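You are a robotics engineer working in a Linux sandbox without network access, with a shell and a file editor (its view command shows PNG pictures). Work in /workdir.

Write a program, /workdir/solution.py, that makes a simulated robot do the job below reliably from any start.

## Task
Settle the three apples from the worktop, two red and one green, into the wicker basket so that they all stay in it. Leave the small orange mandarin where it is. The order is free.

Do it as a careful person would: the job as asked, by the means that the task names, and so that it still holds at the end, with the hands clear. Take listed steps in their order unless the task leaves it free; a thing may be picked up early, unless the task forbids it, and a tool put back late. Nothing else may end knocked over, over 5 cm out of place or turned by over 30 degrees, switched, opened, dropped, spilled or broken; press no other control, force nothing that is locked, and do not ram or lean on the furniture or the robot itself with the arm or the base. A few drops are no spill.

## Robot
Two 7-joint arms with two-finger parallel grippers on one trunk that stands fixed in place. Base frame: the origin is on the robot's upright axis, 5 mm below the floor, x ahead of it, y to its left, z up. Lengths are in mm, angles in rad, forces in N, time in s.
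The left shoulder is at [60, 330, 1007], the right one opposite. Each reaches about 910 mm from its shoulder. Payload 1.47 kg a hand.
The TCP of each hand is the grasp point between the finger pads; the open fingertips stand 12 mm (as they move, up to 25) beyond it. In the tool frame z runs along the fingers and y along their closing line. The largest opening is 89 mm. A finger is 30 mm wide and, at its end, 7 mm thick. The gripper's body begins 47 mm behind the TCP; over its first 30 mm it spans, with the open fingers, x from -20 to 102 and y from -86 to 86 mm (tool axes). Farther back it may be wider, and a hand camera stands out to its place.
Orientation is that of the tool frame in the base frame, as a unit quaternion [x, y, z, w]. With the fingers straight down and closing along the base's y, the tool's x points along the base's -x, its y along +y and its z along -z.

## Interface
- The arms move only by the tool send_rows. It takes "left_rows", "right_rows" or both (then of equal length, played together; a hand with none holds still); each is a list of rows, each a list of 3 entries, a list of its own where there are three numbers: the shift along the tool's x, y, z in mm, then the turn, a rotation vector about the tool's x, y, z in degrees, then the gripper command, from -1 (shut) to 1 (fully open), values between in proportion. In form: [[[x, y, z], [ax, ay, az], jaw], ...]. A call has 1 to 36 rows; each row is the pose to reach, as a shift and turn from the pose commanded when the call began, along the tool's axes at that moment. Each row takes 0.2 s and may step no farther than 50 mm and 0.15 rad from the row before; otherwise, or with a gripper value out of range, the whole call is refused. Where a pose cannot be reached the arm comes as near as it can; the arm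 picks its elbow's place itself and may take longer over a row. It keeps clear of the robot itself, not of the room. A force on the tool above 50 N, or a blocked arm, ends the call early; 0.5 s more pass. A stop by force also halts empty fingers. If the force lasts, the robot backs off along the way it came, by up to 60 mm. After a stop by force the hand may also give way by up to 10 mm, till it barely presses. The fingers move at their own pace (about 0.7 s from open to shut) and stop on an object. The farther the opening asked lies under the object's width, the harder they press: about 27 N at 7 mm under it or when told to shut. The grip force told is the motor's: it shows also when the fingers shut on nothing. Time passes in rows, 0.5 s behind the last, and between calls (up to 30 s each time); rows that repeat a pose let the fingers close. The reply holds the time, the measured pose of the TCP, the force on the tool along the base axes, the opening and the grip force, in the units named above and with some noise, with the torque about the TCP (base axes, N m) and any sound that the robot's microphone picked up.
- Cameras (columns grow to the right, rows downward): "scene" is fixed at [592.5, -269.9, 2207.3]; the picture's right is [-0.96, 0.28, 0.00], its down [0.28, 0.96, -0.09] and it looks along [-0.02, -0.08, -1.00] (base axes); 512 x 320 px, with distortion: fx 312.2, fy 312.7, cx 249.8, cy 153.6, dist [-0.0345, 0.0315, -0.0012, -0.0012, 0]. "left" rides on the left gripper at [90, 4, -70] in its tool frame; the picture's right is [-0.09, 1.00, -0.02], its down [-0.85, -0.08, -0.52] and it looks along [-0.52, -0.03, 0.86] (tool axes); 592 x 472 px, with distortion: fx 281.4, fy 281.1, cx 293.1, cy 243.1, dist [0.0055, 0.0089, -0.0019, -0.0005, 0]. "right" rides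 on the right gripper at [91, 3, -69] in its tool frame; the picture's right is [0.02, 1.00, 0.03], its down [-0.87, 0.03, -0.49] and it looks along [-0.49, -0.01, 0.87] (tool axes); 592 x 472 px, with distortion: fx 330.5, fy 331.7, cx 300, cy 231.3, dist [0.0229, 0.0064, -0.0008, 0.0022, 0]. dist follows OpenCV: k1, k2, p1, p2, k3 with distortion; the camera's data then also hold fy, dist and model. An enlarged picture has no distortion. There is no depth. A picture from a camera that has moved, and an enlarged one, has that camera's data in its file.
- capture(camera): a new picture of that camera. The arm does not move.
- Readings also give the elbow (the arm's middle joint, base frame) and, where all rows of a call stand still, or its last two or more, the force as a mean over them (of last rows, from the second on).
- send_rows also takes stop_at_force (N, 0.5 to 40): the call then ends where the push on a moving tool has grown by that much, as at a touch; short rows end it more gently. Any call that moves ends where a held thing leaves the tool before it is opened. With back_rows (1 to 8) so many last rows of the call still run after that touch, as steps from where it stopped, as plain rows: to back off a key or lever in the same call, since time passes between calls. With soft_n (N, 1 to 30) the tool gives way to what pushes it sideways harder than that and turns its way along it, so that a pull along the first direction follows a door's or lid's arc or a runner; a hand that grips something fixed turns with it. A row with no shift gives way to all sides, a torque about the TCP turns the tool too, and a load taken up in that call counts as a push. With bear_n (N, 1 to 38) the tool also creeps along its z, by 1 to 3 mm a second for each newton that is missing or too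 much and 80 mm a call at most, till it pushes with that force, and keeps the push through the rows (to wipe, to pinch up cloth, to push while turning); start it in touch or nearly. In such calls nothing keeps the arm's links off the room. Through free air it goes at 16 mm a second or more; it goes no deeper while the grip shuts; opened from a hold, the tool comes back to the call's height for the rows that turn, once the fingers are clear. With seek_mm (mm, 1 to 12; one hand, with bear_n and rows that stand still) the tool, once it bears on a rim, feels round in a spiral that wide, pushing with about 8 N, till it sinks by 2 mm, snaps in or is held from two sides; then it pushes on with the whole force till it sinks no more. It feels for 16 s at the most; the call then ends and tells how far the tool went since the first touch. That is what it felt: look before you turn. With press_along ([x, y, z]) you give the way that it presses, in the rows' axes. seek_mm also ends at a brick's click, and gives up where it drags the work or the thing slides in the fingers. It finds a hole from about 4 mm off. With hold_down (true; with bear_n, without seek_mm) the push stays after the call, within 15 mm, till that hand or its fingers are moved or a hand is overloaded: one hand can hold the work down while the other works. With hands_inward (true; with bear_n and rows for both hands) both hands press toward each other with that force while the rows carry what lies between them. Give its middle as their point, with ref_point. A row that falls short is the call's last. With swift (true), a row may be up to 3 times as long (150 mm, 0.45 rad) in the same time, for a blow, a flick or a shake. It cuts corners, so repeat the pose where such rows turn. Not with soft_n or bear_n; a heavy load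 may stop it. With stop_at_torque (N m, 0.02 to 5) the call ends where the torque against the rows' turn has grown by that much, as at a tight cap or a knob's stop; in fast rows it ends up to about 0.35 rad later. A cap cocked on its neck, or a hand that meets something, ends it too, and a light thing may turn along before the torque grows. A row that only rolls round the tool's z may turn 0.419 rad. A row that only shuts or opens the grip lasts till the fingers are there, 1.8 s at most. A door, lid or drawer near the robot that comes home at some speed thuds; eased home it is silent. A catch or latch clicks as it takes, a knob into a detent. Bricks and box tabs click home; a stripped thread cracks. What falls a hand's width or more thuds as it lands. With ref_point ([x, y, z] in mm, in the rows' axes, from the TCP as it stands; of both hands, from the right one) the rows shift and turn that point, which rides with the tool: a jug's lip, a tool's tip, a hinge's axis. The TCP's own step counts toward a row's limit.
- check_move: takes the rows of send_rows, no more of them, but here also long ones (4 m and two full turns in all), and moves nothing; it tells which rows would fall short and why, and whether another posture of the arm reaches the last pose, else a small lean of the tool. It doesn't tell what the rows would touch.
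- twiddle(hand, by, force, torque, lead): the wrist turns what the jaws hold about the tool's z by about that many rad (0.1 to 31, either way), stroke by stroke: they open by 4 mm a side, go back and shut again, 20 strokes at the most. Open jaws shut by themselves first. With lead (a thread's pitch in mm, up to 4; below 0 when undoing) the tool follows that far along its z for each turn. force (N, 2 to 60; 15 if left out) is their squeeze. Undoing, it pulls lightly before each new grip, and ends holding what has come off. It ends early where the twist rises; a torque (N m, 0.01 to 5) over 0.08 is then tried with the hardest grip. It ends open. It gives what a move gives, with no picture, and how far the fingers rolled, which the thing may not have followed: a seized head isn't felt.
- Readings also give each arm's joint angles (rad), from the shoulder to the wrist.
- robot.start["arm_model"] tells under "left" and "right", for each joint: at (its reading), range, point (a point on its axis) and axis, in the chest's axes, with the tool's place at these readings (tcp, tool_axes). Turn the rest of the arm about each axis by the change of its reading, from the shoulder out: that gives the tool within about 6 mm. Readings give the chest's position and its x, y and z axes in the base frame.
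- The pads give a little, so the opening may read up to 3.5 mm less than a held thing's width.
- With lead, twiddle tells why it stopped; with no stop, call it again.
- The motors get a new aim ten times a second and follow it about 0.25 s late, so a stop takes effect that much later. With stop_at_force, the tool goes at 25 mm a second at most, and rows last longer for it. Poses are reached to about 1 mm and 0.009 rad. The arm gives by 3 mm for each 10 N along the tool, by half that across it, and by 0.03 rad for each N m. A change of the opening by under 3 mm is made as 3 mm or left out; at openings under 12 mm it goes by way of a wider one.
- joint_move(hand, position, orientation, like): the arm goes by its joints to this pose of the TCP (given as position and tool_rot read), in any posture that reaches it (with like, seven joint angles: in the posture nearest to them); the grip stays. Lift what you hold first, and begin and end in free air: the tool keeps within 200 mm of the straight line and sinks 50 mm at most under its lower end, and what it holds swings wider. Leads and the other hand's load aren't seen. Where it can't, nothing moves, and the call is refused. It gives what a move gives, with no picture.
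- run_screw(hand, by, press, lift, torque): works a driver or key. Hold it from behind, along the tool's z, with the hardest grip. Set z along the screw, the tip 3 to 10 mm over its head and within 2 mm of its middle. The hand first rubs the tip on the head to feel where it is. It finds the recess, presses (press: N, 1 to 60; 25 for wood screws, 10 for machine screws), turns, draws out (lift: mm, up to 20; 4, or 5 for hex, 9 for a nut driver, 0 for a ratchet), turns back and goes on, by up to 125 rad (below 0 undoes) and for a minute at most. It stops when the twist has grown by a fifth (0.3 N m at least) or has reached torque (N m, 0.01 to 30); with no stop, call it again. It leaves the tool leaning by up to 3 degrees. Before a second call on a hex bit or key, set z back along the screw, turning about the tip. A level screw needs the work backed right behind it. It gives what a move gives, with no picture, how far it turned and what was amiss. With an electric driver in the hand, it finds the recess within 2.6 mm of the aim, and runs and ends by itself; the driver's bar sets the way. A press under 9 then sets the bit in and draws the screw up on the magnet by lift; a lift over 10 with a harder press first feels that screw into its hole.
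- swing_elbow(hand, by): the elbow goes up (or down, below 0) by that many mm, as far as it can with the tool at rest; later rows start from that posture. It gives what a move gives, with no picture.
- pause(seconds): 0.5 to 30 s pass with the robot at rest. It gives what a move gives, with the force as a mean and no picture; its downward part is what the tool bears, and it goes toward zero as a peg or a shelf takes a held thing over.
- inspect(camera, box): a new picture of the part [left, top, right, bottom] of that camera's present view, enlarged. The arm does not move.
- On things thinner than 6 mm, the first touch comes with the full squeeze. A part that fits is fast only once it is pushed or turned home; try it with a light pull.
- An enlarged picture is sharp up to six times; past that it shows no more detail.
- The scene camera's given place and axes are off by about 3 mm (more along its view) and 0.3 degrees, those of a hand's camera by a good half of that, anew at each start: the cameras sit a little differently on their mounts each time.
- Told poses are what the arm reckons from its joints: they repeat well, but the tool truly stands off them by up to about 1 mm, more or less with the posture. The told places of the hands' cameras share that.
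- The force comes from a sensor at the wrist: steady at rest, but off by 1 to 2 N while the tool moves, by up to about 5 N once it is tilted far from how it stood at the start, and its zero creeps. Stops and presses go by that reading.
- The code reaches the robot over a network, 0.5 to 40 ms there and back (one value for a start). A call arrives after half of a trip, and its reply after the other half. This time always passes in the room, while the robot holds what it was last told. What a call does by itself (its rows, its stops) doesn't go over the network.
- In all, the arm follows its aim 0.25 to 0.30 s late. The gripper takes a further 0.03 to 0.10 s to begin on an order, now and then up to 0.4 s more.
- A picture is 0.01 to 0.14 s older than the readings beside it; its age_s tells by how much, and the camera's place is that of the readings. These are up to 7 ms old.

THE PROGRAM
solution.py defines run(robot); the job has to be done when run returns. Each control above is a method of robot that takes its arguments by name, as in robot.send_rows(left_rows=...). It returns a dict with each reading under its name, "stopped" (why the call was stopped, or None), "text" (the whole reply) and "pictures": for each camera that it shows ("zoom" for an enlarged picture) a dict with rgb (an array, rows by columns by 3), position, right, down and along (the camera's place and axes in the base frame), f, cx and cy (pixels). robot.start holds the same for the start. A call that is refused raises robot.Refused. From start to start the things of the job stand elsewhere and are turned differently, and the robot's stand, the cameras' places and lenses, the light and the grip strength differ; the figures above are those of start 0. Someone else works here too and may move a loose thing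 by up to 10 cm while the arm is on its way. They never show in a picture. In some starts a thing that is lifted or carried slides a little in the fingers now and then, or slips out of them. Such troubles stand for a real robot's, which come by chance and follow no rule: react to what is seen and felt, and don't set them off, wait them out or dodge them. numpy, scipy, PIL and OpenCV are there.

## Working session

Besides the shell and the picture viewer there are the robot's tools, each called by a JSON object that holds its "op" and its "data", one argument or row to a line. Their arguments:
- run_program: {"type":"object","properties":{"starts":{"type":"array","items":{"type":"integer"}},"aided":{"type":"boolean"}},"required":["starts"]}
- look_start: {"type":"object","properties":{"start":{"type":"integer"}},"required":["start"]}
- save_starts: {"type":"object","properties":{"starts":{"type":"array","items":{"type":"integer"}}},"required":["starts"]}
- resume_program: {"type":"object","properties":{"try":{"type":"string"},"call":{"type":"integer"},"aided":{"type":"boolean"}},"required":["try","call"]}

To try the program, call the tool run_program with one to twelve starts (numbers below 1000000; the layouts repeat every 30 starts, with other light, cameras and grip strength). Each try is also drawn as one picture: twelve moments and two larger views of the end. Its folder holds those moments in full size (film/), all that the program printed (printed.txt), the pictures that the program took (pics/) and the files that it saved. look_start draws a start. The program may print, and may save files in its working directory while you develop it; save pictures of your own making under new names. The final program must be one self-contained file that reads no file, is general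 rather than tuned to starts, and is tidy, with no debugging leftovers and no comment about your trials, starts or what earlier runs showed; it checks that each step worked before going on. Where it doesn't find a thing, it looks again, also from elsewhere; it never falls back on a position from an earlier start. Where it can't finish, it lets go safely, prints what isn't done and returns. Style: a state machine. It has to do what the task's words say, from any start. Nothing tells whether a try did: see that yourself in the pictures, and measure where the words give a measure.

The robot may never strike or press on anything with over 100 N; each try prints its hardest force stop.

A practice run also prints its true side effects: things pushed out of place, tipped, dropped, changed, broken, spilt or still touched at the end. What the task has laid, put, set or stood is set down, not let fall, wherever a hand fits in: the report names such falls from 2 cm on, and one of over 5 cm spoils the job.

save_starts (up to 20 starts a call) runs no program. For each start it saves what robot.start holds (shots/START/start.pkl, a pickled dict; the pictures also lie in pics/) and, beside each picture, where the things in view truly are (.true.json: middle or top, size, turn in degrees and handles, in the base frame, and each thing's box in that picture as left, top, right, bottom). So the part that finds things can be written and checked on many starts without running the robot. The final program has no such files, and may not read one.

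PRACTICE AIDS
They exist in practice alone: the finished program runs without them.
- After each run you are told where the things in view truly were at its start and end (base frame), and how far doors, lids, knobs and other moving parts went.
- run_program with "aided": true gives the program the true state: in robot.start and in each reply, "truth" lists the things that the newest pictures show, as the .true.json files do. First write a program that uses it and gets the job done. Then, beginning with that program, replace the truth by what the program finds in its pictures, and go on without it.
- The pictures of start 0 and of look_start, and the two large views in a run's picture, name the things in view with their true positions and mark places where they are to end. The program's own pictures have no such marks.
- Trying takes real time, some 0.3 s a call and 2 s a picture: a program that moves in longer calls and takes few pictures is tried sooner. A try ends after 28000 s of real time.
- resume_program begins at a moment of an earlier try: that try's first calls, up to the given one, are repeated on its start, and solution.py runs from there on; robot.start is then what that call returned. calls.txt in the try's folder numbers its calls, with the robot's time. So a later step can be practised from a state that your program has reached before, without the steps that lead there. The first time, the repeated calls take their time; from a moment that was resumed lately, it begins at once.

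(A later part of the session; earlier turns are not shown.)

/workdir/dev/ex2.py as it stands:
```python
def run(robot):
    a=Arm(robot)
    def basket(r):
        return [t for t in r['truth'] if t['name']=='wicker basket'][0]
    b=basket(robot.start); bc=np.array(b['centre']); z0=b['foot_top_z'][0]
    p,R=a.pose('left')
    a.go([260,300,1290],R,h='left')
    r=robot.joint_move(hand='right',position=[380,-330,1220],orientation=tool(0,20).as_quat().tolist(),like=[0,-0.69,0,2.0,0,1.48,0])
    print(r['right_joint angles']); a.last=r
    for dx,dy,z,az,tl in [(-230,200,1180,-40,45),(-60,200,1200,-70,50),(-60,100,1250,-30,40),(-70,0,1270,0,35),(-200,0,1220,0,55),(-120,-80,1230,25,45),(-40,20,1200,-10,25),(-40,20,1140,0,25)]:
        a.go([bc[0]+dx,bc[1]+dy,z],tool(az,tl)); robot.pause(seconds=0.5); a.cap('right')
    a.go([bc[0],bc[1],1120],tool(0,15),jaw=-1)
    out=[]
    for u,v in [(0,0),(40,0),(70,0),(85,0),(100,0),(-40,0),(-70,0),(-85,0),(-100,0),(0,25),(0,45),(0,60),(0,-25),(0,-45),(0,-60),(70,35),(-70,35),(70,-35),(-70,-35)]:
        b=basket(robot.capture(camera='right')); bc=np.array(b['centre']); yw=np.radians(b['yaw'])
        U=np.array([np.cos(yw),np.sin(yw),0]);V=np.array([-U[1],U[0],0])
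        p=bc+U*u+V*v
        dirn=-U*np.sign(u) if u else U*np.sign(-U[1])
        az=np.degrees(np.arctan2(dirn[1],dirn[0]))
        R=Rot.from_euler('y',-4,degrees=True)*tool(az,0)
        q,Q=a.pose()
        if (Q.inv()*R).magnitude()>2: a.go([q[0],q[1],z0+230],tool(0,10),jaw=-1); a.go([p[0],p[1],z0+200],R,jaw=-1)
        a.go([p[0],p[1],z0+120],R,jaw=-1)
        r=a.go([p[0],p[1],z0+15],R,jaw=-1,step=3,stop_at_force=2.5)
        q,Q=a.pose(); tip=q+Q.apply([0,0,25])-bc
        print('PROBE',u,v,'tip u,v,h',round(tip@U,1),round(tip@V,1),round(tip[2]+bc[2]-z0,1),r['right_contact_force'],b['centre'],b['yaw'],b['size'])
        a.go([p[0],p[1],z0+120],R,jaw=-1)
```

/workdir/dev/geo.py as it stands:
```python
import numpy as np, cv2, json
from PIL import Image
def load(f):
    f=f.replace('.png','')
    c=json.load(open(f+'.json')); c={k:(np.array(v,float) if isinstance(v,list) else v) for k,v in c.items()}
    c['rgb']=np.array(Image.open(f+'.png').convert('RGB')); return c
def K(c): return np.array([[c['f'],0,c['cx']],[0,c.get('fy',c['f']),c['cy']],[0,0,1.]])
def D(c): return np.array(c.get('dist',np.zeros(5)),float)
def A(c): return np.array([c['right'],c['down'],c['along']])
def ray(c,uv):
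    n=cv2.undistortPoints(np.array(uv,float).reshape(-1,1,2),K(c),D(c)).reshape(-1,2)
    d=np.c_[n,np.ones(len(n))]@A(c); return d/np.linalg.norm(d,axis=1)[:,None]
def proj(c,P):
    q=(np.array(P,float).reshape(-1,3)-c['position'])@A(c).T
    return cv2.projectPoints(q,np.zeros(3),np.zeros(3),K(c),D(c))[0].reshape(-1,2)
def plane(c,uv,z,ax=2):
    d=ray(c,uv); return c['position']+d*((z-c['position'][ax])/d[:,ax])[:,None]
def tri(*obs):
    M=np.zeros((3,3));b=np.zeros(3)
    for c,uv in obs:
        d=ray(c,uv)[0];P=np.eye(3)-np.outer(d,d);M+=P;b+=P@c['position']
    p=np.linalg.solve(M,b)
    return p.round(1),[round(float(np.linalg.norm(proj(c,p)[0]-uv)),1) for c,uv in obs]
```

View /workdir/pics/a.png

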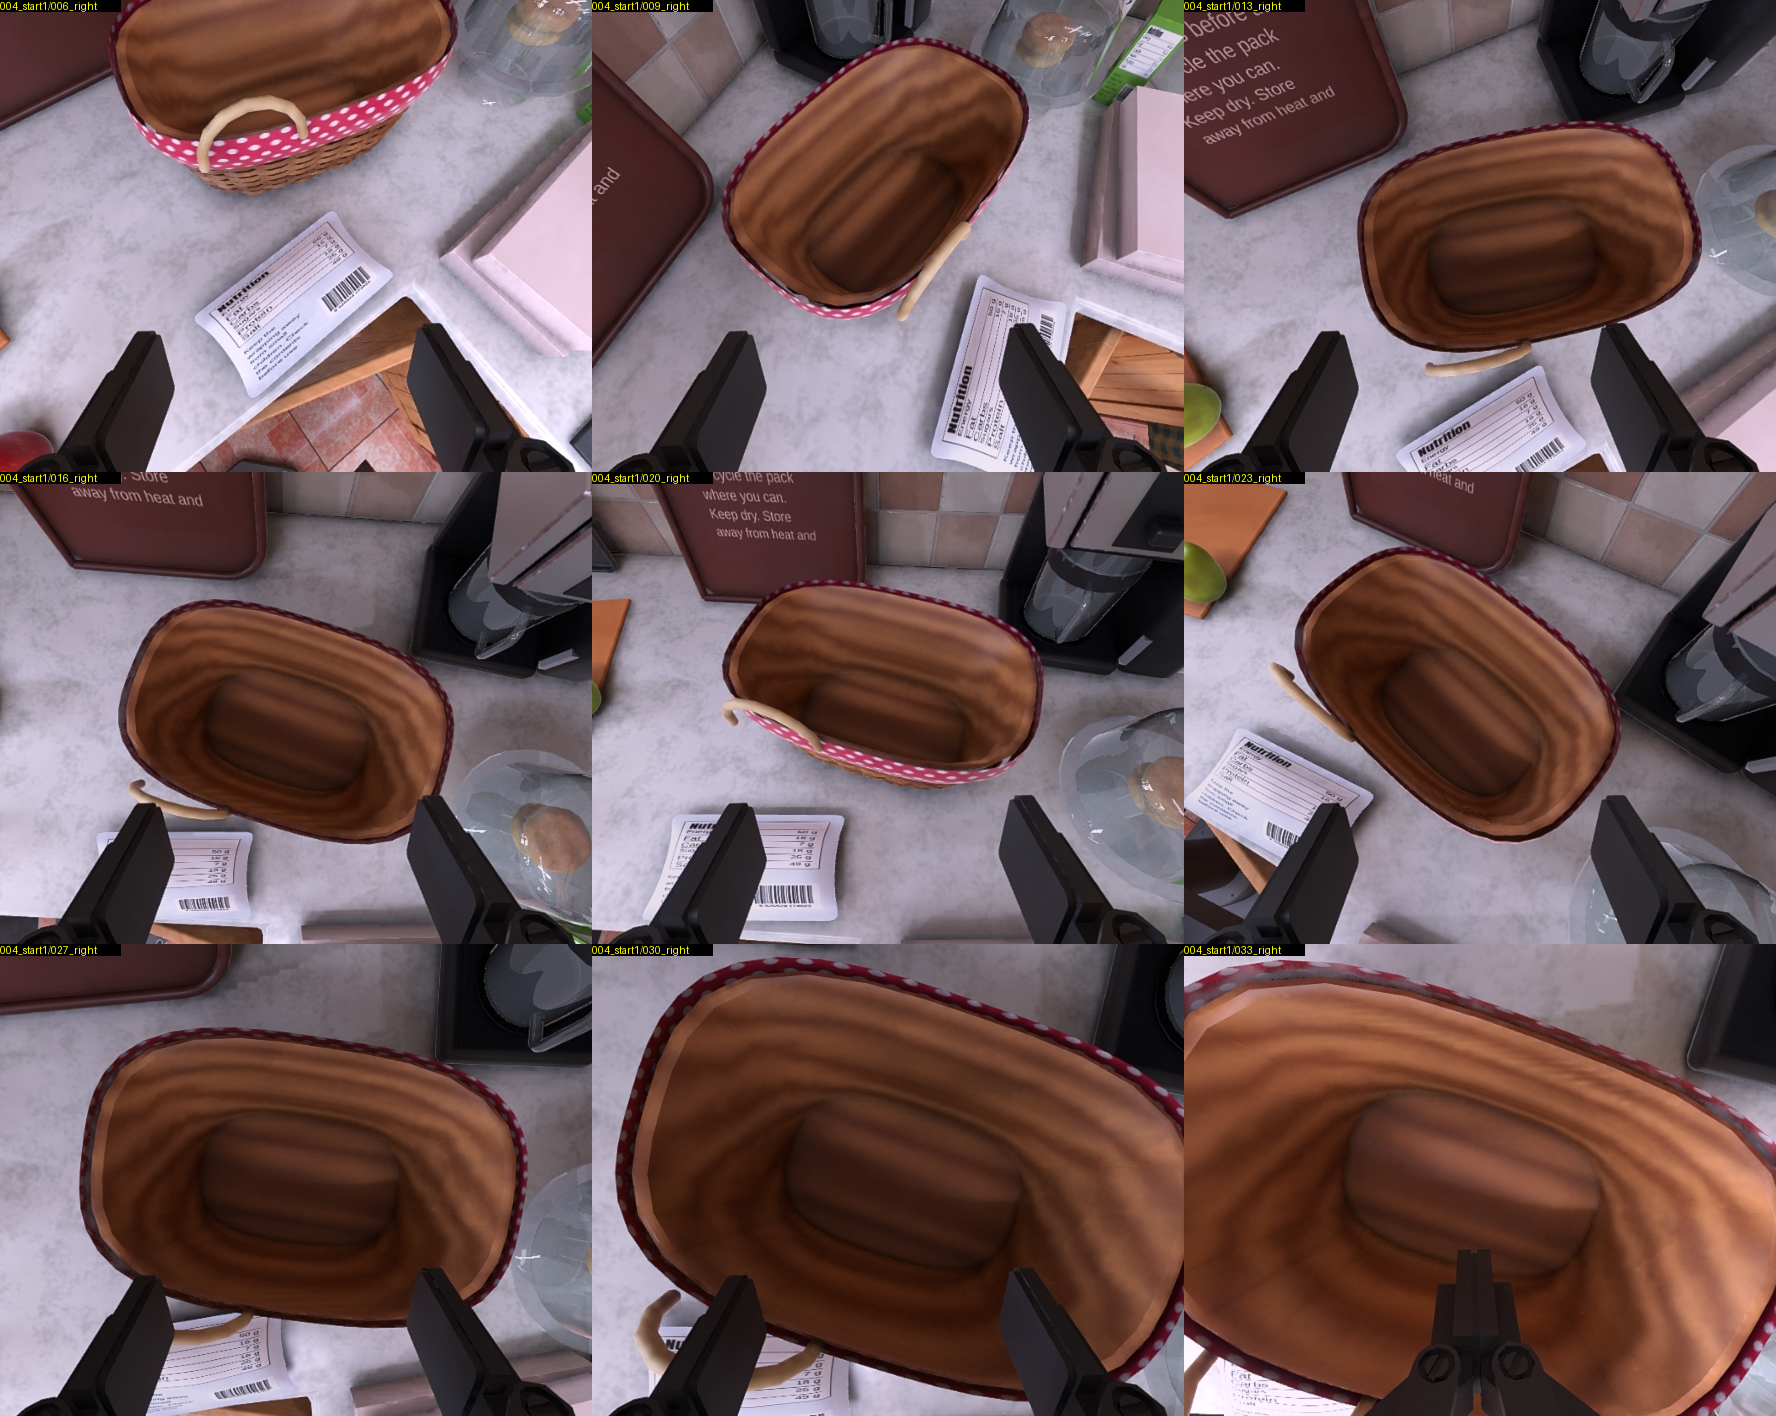

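```bash
cd /workdir/dev; cat > t.py <<'E'
from geo import *
from scipy.optimize import least_squares
from scipy.spatial import cKDTree
P='/workdir/runs/004_start1/pics/'
cs=[load(P+f'{k:03d}_right') for k in (9,13,16,20,23,27)]
bc=np.array([605,-682,920.]);yw=np.radians(-109);s=326/335
U=np.array([np.cos(yw),np.sin(yw),0]);V=np.array([-U[1],U[0],0]);Z=np.array([0,0,1.])
B=np.array([U,V,Z])*s
cons=[]
for c in cs:
    im=cv2.GaussianBlur(c['rgb'],(0,0),0.7).astype(float); r,g,b=im.transpose(2,0,1)
    m=((g-b)>0.08*r)&((r-g)>0.25*r)&(r>25)
    m=cv2.morphologyEx(m.astype(np.uint8),cv2.MORPH_CLOSE,np.ones((3,3)))
    k=max(cv2.findContours(m,cv2.RETR_EXTERNAL,cv2.CHAIN_APPROX_NONE)[0],key=cv2.contourArea)[:,0].astype(float)
    cons.append(k[::2])
th=np.linspace(0,2*np.pi,1500,endpoint=False)
def F(th,n): return np.column_stack([np.ones_like(th)]+[f(k*th) for k in range(1,n+1) for f in (np.cos,np.sin)])
def curve(x,th=th):
    r=F(th,8)@x[:17];h=F(th,4)@x[17:]
    return np.c_[r*np.cos(th)*1.55,r*np.sin(th),h]
def res(x):
    W=curve(x)@B+bc;o=[]
    for c,k in zip(cs,cons):
        uv=proj(c,W);d,i=cKDTree(uv).query(k);t=np.roll(uv,-1,0)[i]-uv[i];t/=np.linalg.norm(t,axis=1)[:,None]
        e=k-uv[i];o.append(e[:,0]*t[:,1]-e[:,1]*t[:,0])
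    return np.concatenate(o)
x=np.zeros(26);x[0]=105;x[17]=145
x=least_squares(res,x,loss='soft_l1').x
x=least_squares(res,x,loss='cauchy').x
print(np.median(abs(res(x))),x.round(1))
print(curve(x,np.radians(np.arange(0,360,15))).round(1))
np.save('rim.npy',curve(x))
out=[]
for c,k in zip(cs,cons):
    im=c['rgb'].copy()
    for p in k: im[int(p[1]),int(p[0])]=(0,255,255)
    for p in proj(c,curve(x)@B+bc)[::15]: cv2.circle(im,(int(round(p[0])),int(round(p[1]))),1,(0,255,0),-1)
    out.append(im)
Image.fromarray(np.vstack([np.hstack(out[:3]),np.hstack(out[3:])])).save('/workdir/pics/a.png')
# floor ortho, handle ortho
g=np.mgrid[-130:130:0.5,-180:180:0.5]
o=[]
def ortho(c,W):
    uv=proj(c,W.reshape(-1,3)@B+bc).reshape(W.shape[0],W.shape[1],2).astype(np.float32)
    im=cv2.remap(c['rgb'],uv[...,0],uv[...,1],cv2.INTER_CUBIC); im=(255*(im/255.)**0.7).astype(np.uint8)
    im[60::100,::4]=255; im[::4,60::100]=255; return im
for k in (27,30): o.append(ortho(load(P+f'{k:03d}_right'),np.dstack([g[1],g[0],g[0]*0+9])))
for k in (6,20): o.append(ortho(load(P+f'{k:03d}_right'),np.dstack([g[1],g[0]*0-104,100-g[0]])))
Image.fromarray(np.vstack([np.hstack(o[:2]),np.hstack(o[2:])])).save('/workdir/pics/b.png')
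E
python3 t.py
```

```text
0.9372096476846689 [ 1.144e+02  1.100e+00  4.600e+00  3.000e-01  1.000e-01  4.000e-01
 -6.000e-01 -6.300e+00 -3.000e-01 -3.000e-01 -5.000e-01 -0.000e+00
  1.000e-01 -1.000e-01 -3.000e-01 -1.000e-01  1.000e-01  1.427e+02
 -6.000e-01 -4.600e+00 -2.700e+00 -1.000e+00 -8.000e-01  2.300e+00
  1.500e+00  1.000e-01]
[[ 169.6    0.   140.1]
 [ 169.    29.2  140. ]
 [ 161.7   60.2  139.3]
 [ 136.5   88.1  138.7]
 [  94.5  105.6  138.8]
 [  46.5  112.1  139.5]
 [   0.   112.8  140.1]
 [ -46.4  111.6  140. ]
 [ -94.   105.   139.9]
 [-135.4   87.3  140.5]
 [-159.    59.2  141.9]
 [-165.1   28.5  143.1]
 [-166.     0.   142.9]
 [-165.   -28.5  141.4]
 [-153.8  -57.3  140.4]
 [-127.7  -82.4  141.7]
 [ -88.1  -98.5  145.8]
 [ -42.9 -103.3  150.9]
 [  -0.  -102.8  153.9]
 [  42.5 -102.3  153. ]
 [  87.5  -97.7  148.8]
 [ 129.2  -83.3  144. ]
 [ 158.1  -58.9  140.8]
 [ 169.1  -29.2  139.9]]
```

View /workdir/pics/a.png

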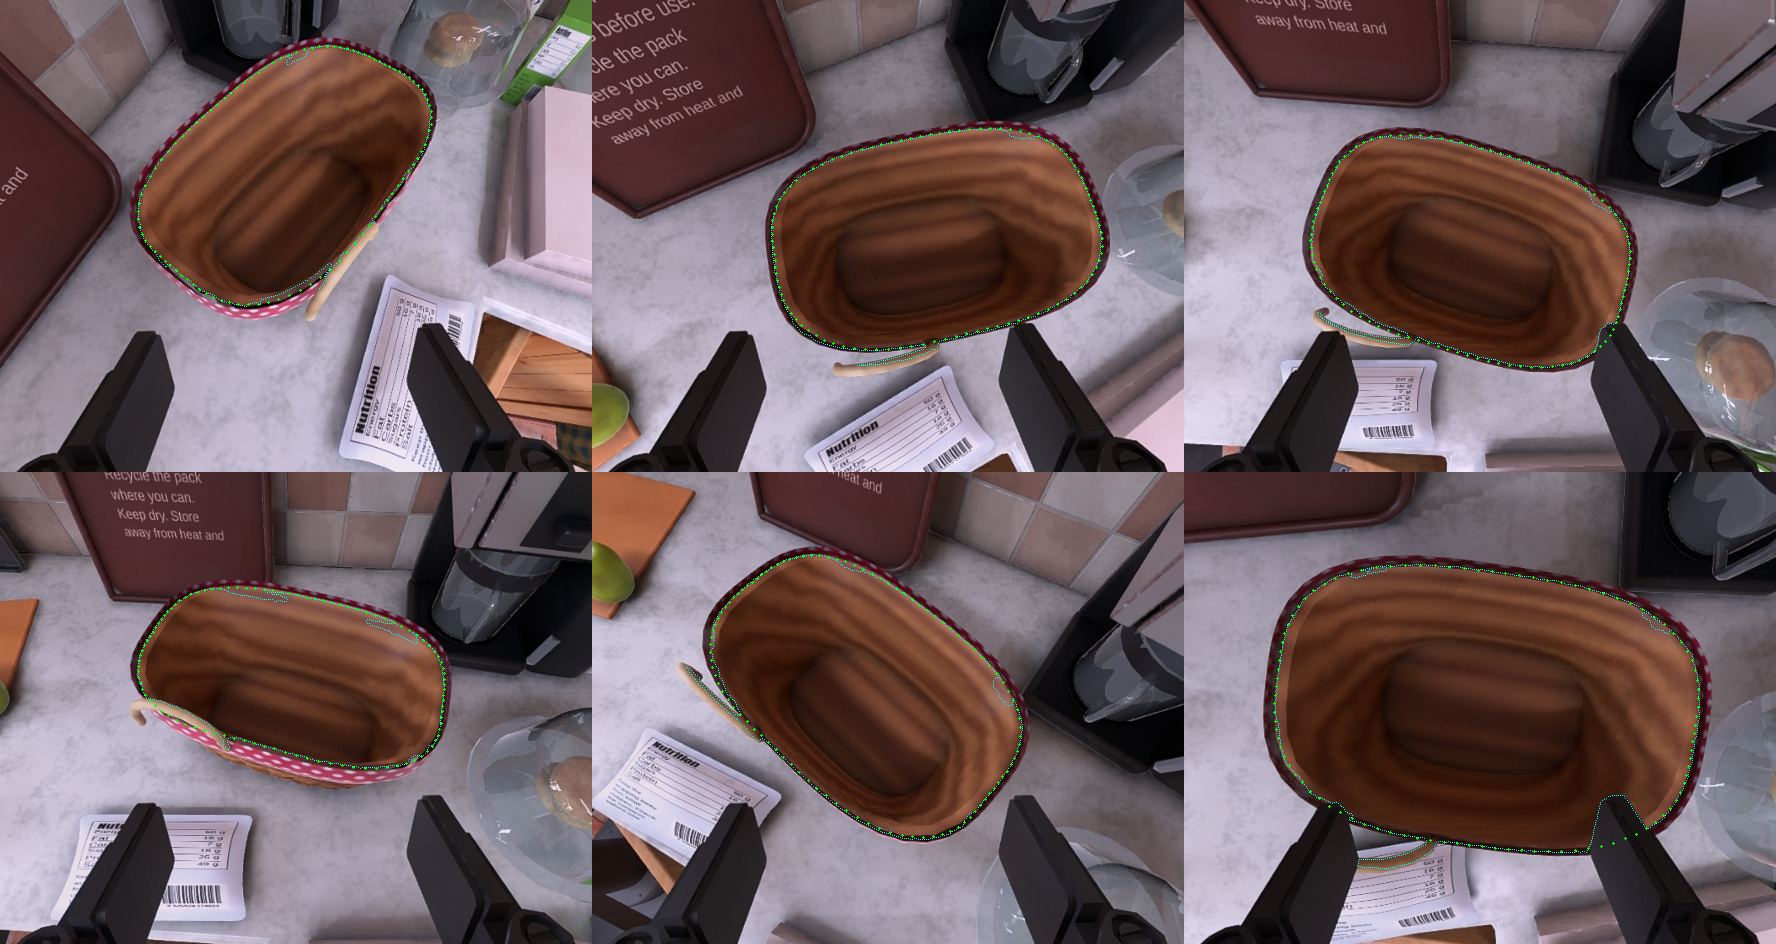

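View /workdir/pics/b.png

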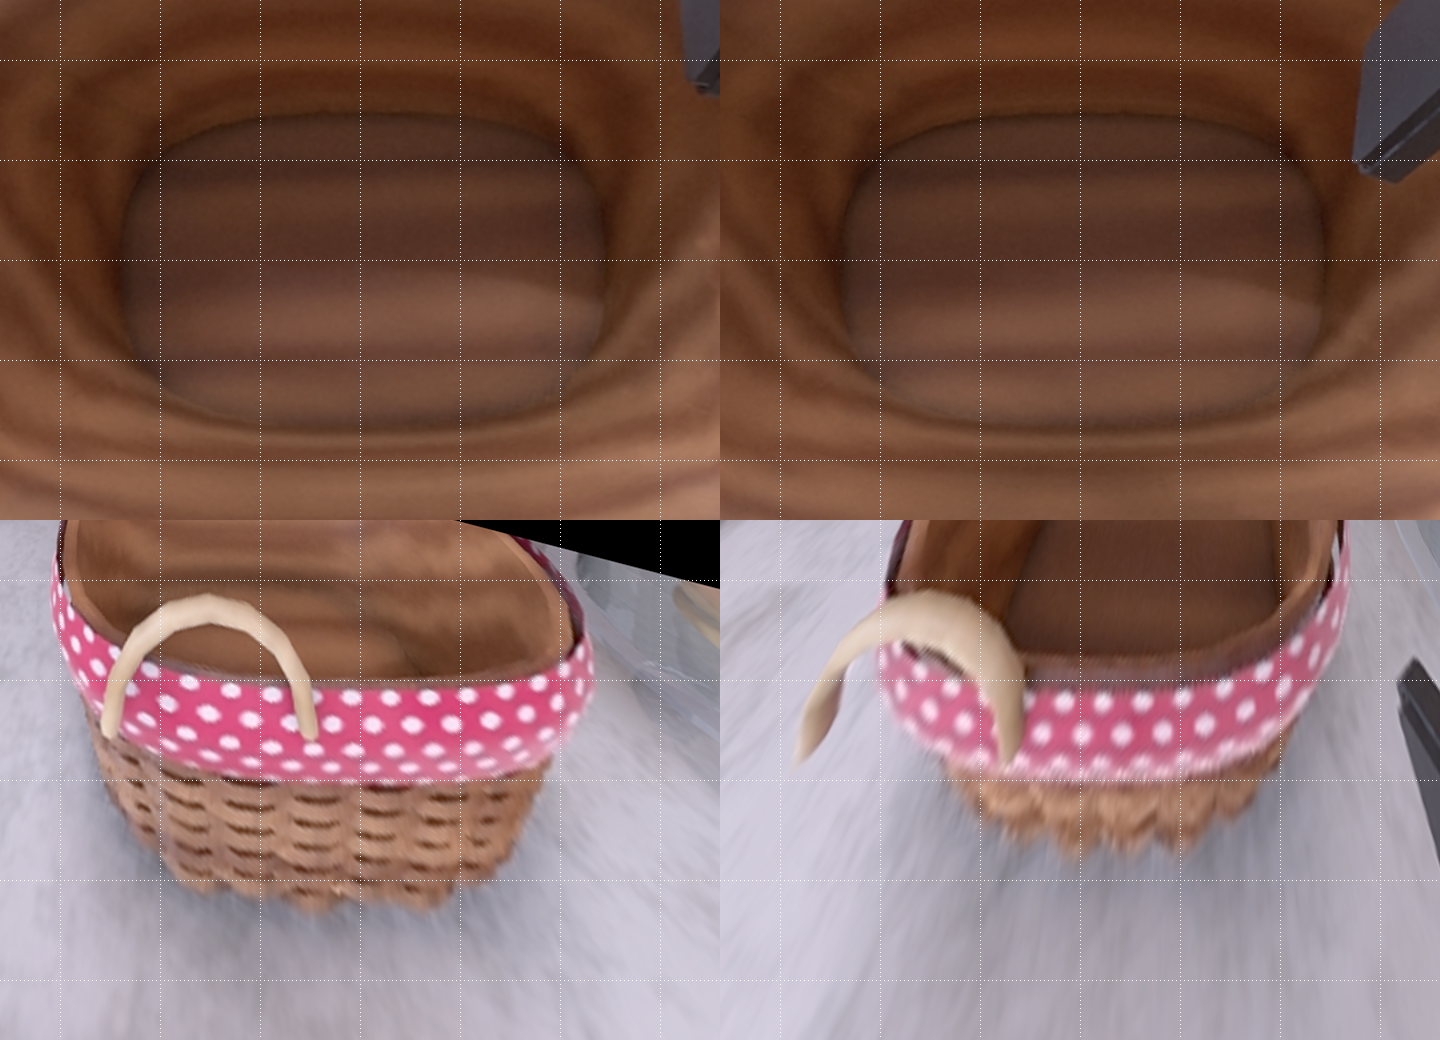

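```bash
cd /workdir/dev; cat > room.py <<'E'
from geo import *
from scipy.optimize import minimize
from scipy.ndimage import map_coordinates
def truth(s):
    th={}
    for c in ['scene','left','right']:
        for t in json.load(open(f'/workdir/shots/{s}/pics/000_{c}.true.json'))['things']: th[(t['name'],tuple(t['centre']))]=t
    return list(th.values())
X,Y=np.mgrid[1100:0:-3,500:-1200:-3].astype(float)
outs=[];rooms={}
for s in range(20):
    b=[t for t in truth(s) if t['name']=='wicker basket'][0]; z=b['foot_top_z'][0]
    def ortho(c,z):
        W=np.dstack([X,Y,X*0+z]).reshape(-1,3);uv=proj(c,W).reshape(*X.shape,2).astype(np.float32)
        return cv2.remap(c['rgb'],uv[...,0],uv[...,1],cv2.INTER_LINEAR)
    c=load(f'/workdir/shots/{s}/pics/000_right');im=ortho(c,z).astype(float)
    ref=np.median(im[(X>430)&(X<560)&(Y>-400)&(Y<-100)],0);n=im/ref
    g=((n.max(2)-n.min(2)<0.2*n.max(2))&(n.mean(2)>0.6))*2.-1;g[im.sum(2)==0]=0
    g=cv2.GaussianBlur(g,(0,0),1.5)
    t=np.arange(20,600,10.);t2=np.arange(20,200,10.)
    pin=np.r_[np.c_[t*0+7,t],np.c_[-t2,t2*0-7]];pout=np.r_[np.c_[t*0-7,t],np.c_[-t2,t2*0+7]]
    best=(-1e9,)
    for a in np.arange(-10,10.1,0.5):
        R=np.array([[np.cos(np.radians(a)),np.sin(np.radians(a))],[-np.sin(np.radians(a)),np.cos(np.radians(a))]])
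        G=np.mgrid[250:480:4,-850:-400:5].reshape(2,-1).T
        def sm(p):
            q=G[:,None]+p@R;return g[np.clip(np.round((1100-q[...,0])/3).astype(int),0,g.shape[0]-1),np.round((500-q[...,1])/3).astype(int)].sum(1)
        sc=sm(pin)-sm(pout);i=sc.argmax()
        if sc[i]>best[0]:best=(sc[i],G[i],a,R)
    _,o,a,R=best
    if s==0: cup=(np.array([655,-208])-o)@R.T; print('cup',cup)
    rooms[s]=[*map(float,o),float(a),z]
    print(s,o,a,'cupboard corner',(cup@R+o).round(),'basket',((b['centre'][:2]-o)@R.T).round(),'apples',[tuple(((t['centre'][:2]-o)@R.T).round().astype(int).tolist()) for t in truth(s) if t['name']=='apple'])
    im=ortho(load(f'/workdir/shots/{s}/pics/000_scene'),z+430)
    q=cup@R+o;cv2.circle(im,(int((500-q[1])/3),int((1100-q[0])/3)),3,(0,255,0),-1)
    for x in range(200,1100,200): im[int((1100-x)/3),::3]=(0,0,255)
    for y in range(-1000,500,200): im[::3,int((500-y)/3)]=(0,0,255) if y else (255,0,0)
    im=np.ascontiguousarray(im[70:320,50:530]);cv2.putText(im,str(s),(5,20),0,0.7,(255,255,0),2);outs.append(im)
json.dump(rooms,open('rooms.json','w'))
Image.fromarray(np.vstack([np.hstack(outs[i:i+4]) for i in range(0,20,4)])).save('/workdir/pics/a.png')
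E
python3 room.py
```

```text
cup [304.67113682 419.35724435]
0 [ 354 -630] 0.5 cupboard corner [ 655. -208.] basket [315. -26.] apples [(286, 411), (253, 631), (76, 318)]
1 [ 322 -620] -5.5 cupboard corner [ 665. -232.] basket [288. -35.] apples [(248, 619), (288, 412), (113, 420)]
2 [ 406 -615] 3.5 cupboard corner [ 685. -178.] basket [267. -71.] apples [(458, 568), (320, 408), (74, 429)]
3 [ 398 -660] 4.0 cupboard corner [ 673. -220.] basket [308. -17.] apples [(278, 606), (316, 430), (170, 282)]
4 [ 434 -575] 3.0 cupboard corner [ 716. -140.] basket [287. -43.] apples [(356, 536), (313, 438), (104, 346)]
5 [ 322 -635] -3.0 cupboard corner [ 648. -232.] basket [360.  36.] apples [(258, 544), (302, 430), (96, 384)]
6 [ 410 -655] 1.0 cupboard corner [ 707. -230.] basket [356.  19.] apples [(265, 429), (451, 630), (147, 371)]
7 [ 326 -410] -6.5 cupboard corner [676. -28.] basket [ 364. -284.] apples [(282, 157), (230, 322), (134, 117)]
8 [ 326 -640] -2.0 cupboard corner [ 645. -232.] basket [338. -44.] apples [(404, 639), (274, 377), (117, 314)]
9 [ 390 -605] 3.5 cupboard corner [ 669. -168.] basket [343.  35.] apples [(426, 504), (253, 414), (64, 321)]
10 [ 386 -605] 0.5 cupboard corner [ 687. -183.] basket [353.  17.] apples [(305, 439), (354, 532), (74, 300)]
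11 [ 318 -655] -4.5 cupboard corner [ 655. -261.] basket [277. -44.] apples [(311, 552), (326, 424), (59, 494)]
12 [ 326 -645] -6.0 cupboard corner [ 673. -260.] basket [367.  55.] apples [(311, 450), (289, 628), (117, 451)]
13 [ 306 -730] -3.0 cupboard corner [ 632. -327.] basket [295. -46.] apples [(294, 611), (269, 387), (123, 403)]
14 [ 410 -565] 7.0 cupboard corner [ 661. -112.] basket [346.  77.] apples [(273, 598), (291, 436), (60, 522)]
15 [ 362 -625] 0.5 cupboard corner [ 663. -203.] basket [286. -55.] apples [(329, 408), (424, 580), (113, 386)]
16 [ 366 -625] -3.0 cupboard corner [ 692. -222.] basket [303.  28.] apples [(271, 417), (331, 648), (120, 397)]
17 [ 338 -680] -2.5 cupboard corner [ 661. -274.] basket [281. -34.] apples [(323, 427), (250, 616), (198, 282)]
18 [ 454 -625] 7.5 cupboard corner [ 701. -169.] basket [284. -39.] apples [(295, 409), (280, 553), (68, 312)]
19 [ 406 -580] 3.5 cupboard corner [ 685. -143.] basket [317.  11.] apples [(292, 434), (267, 585), (110, 412)]
```

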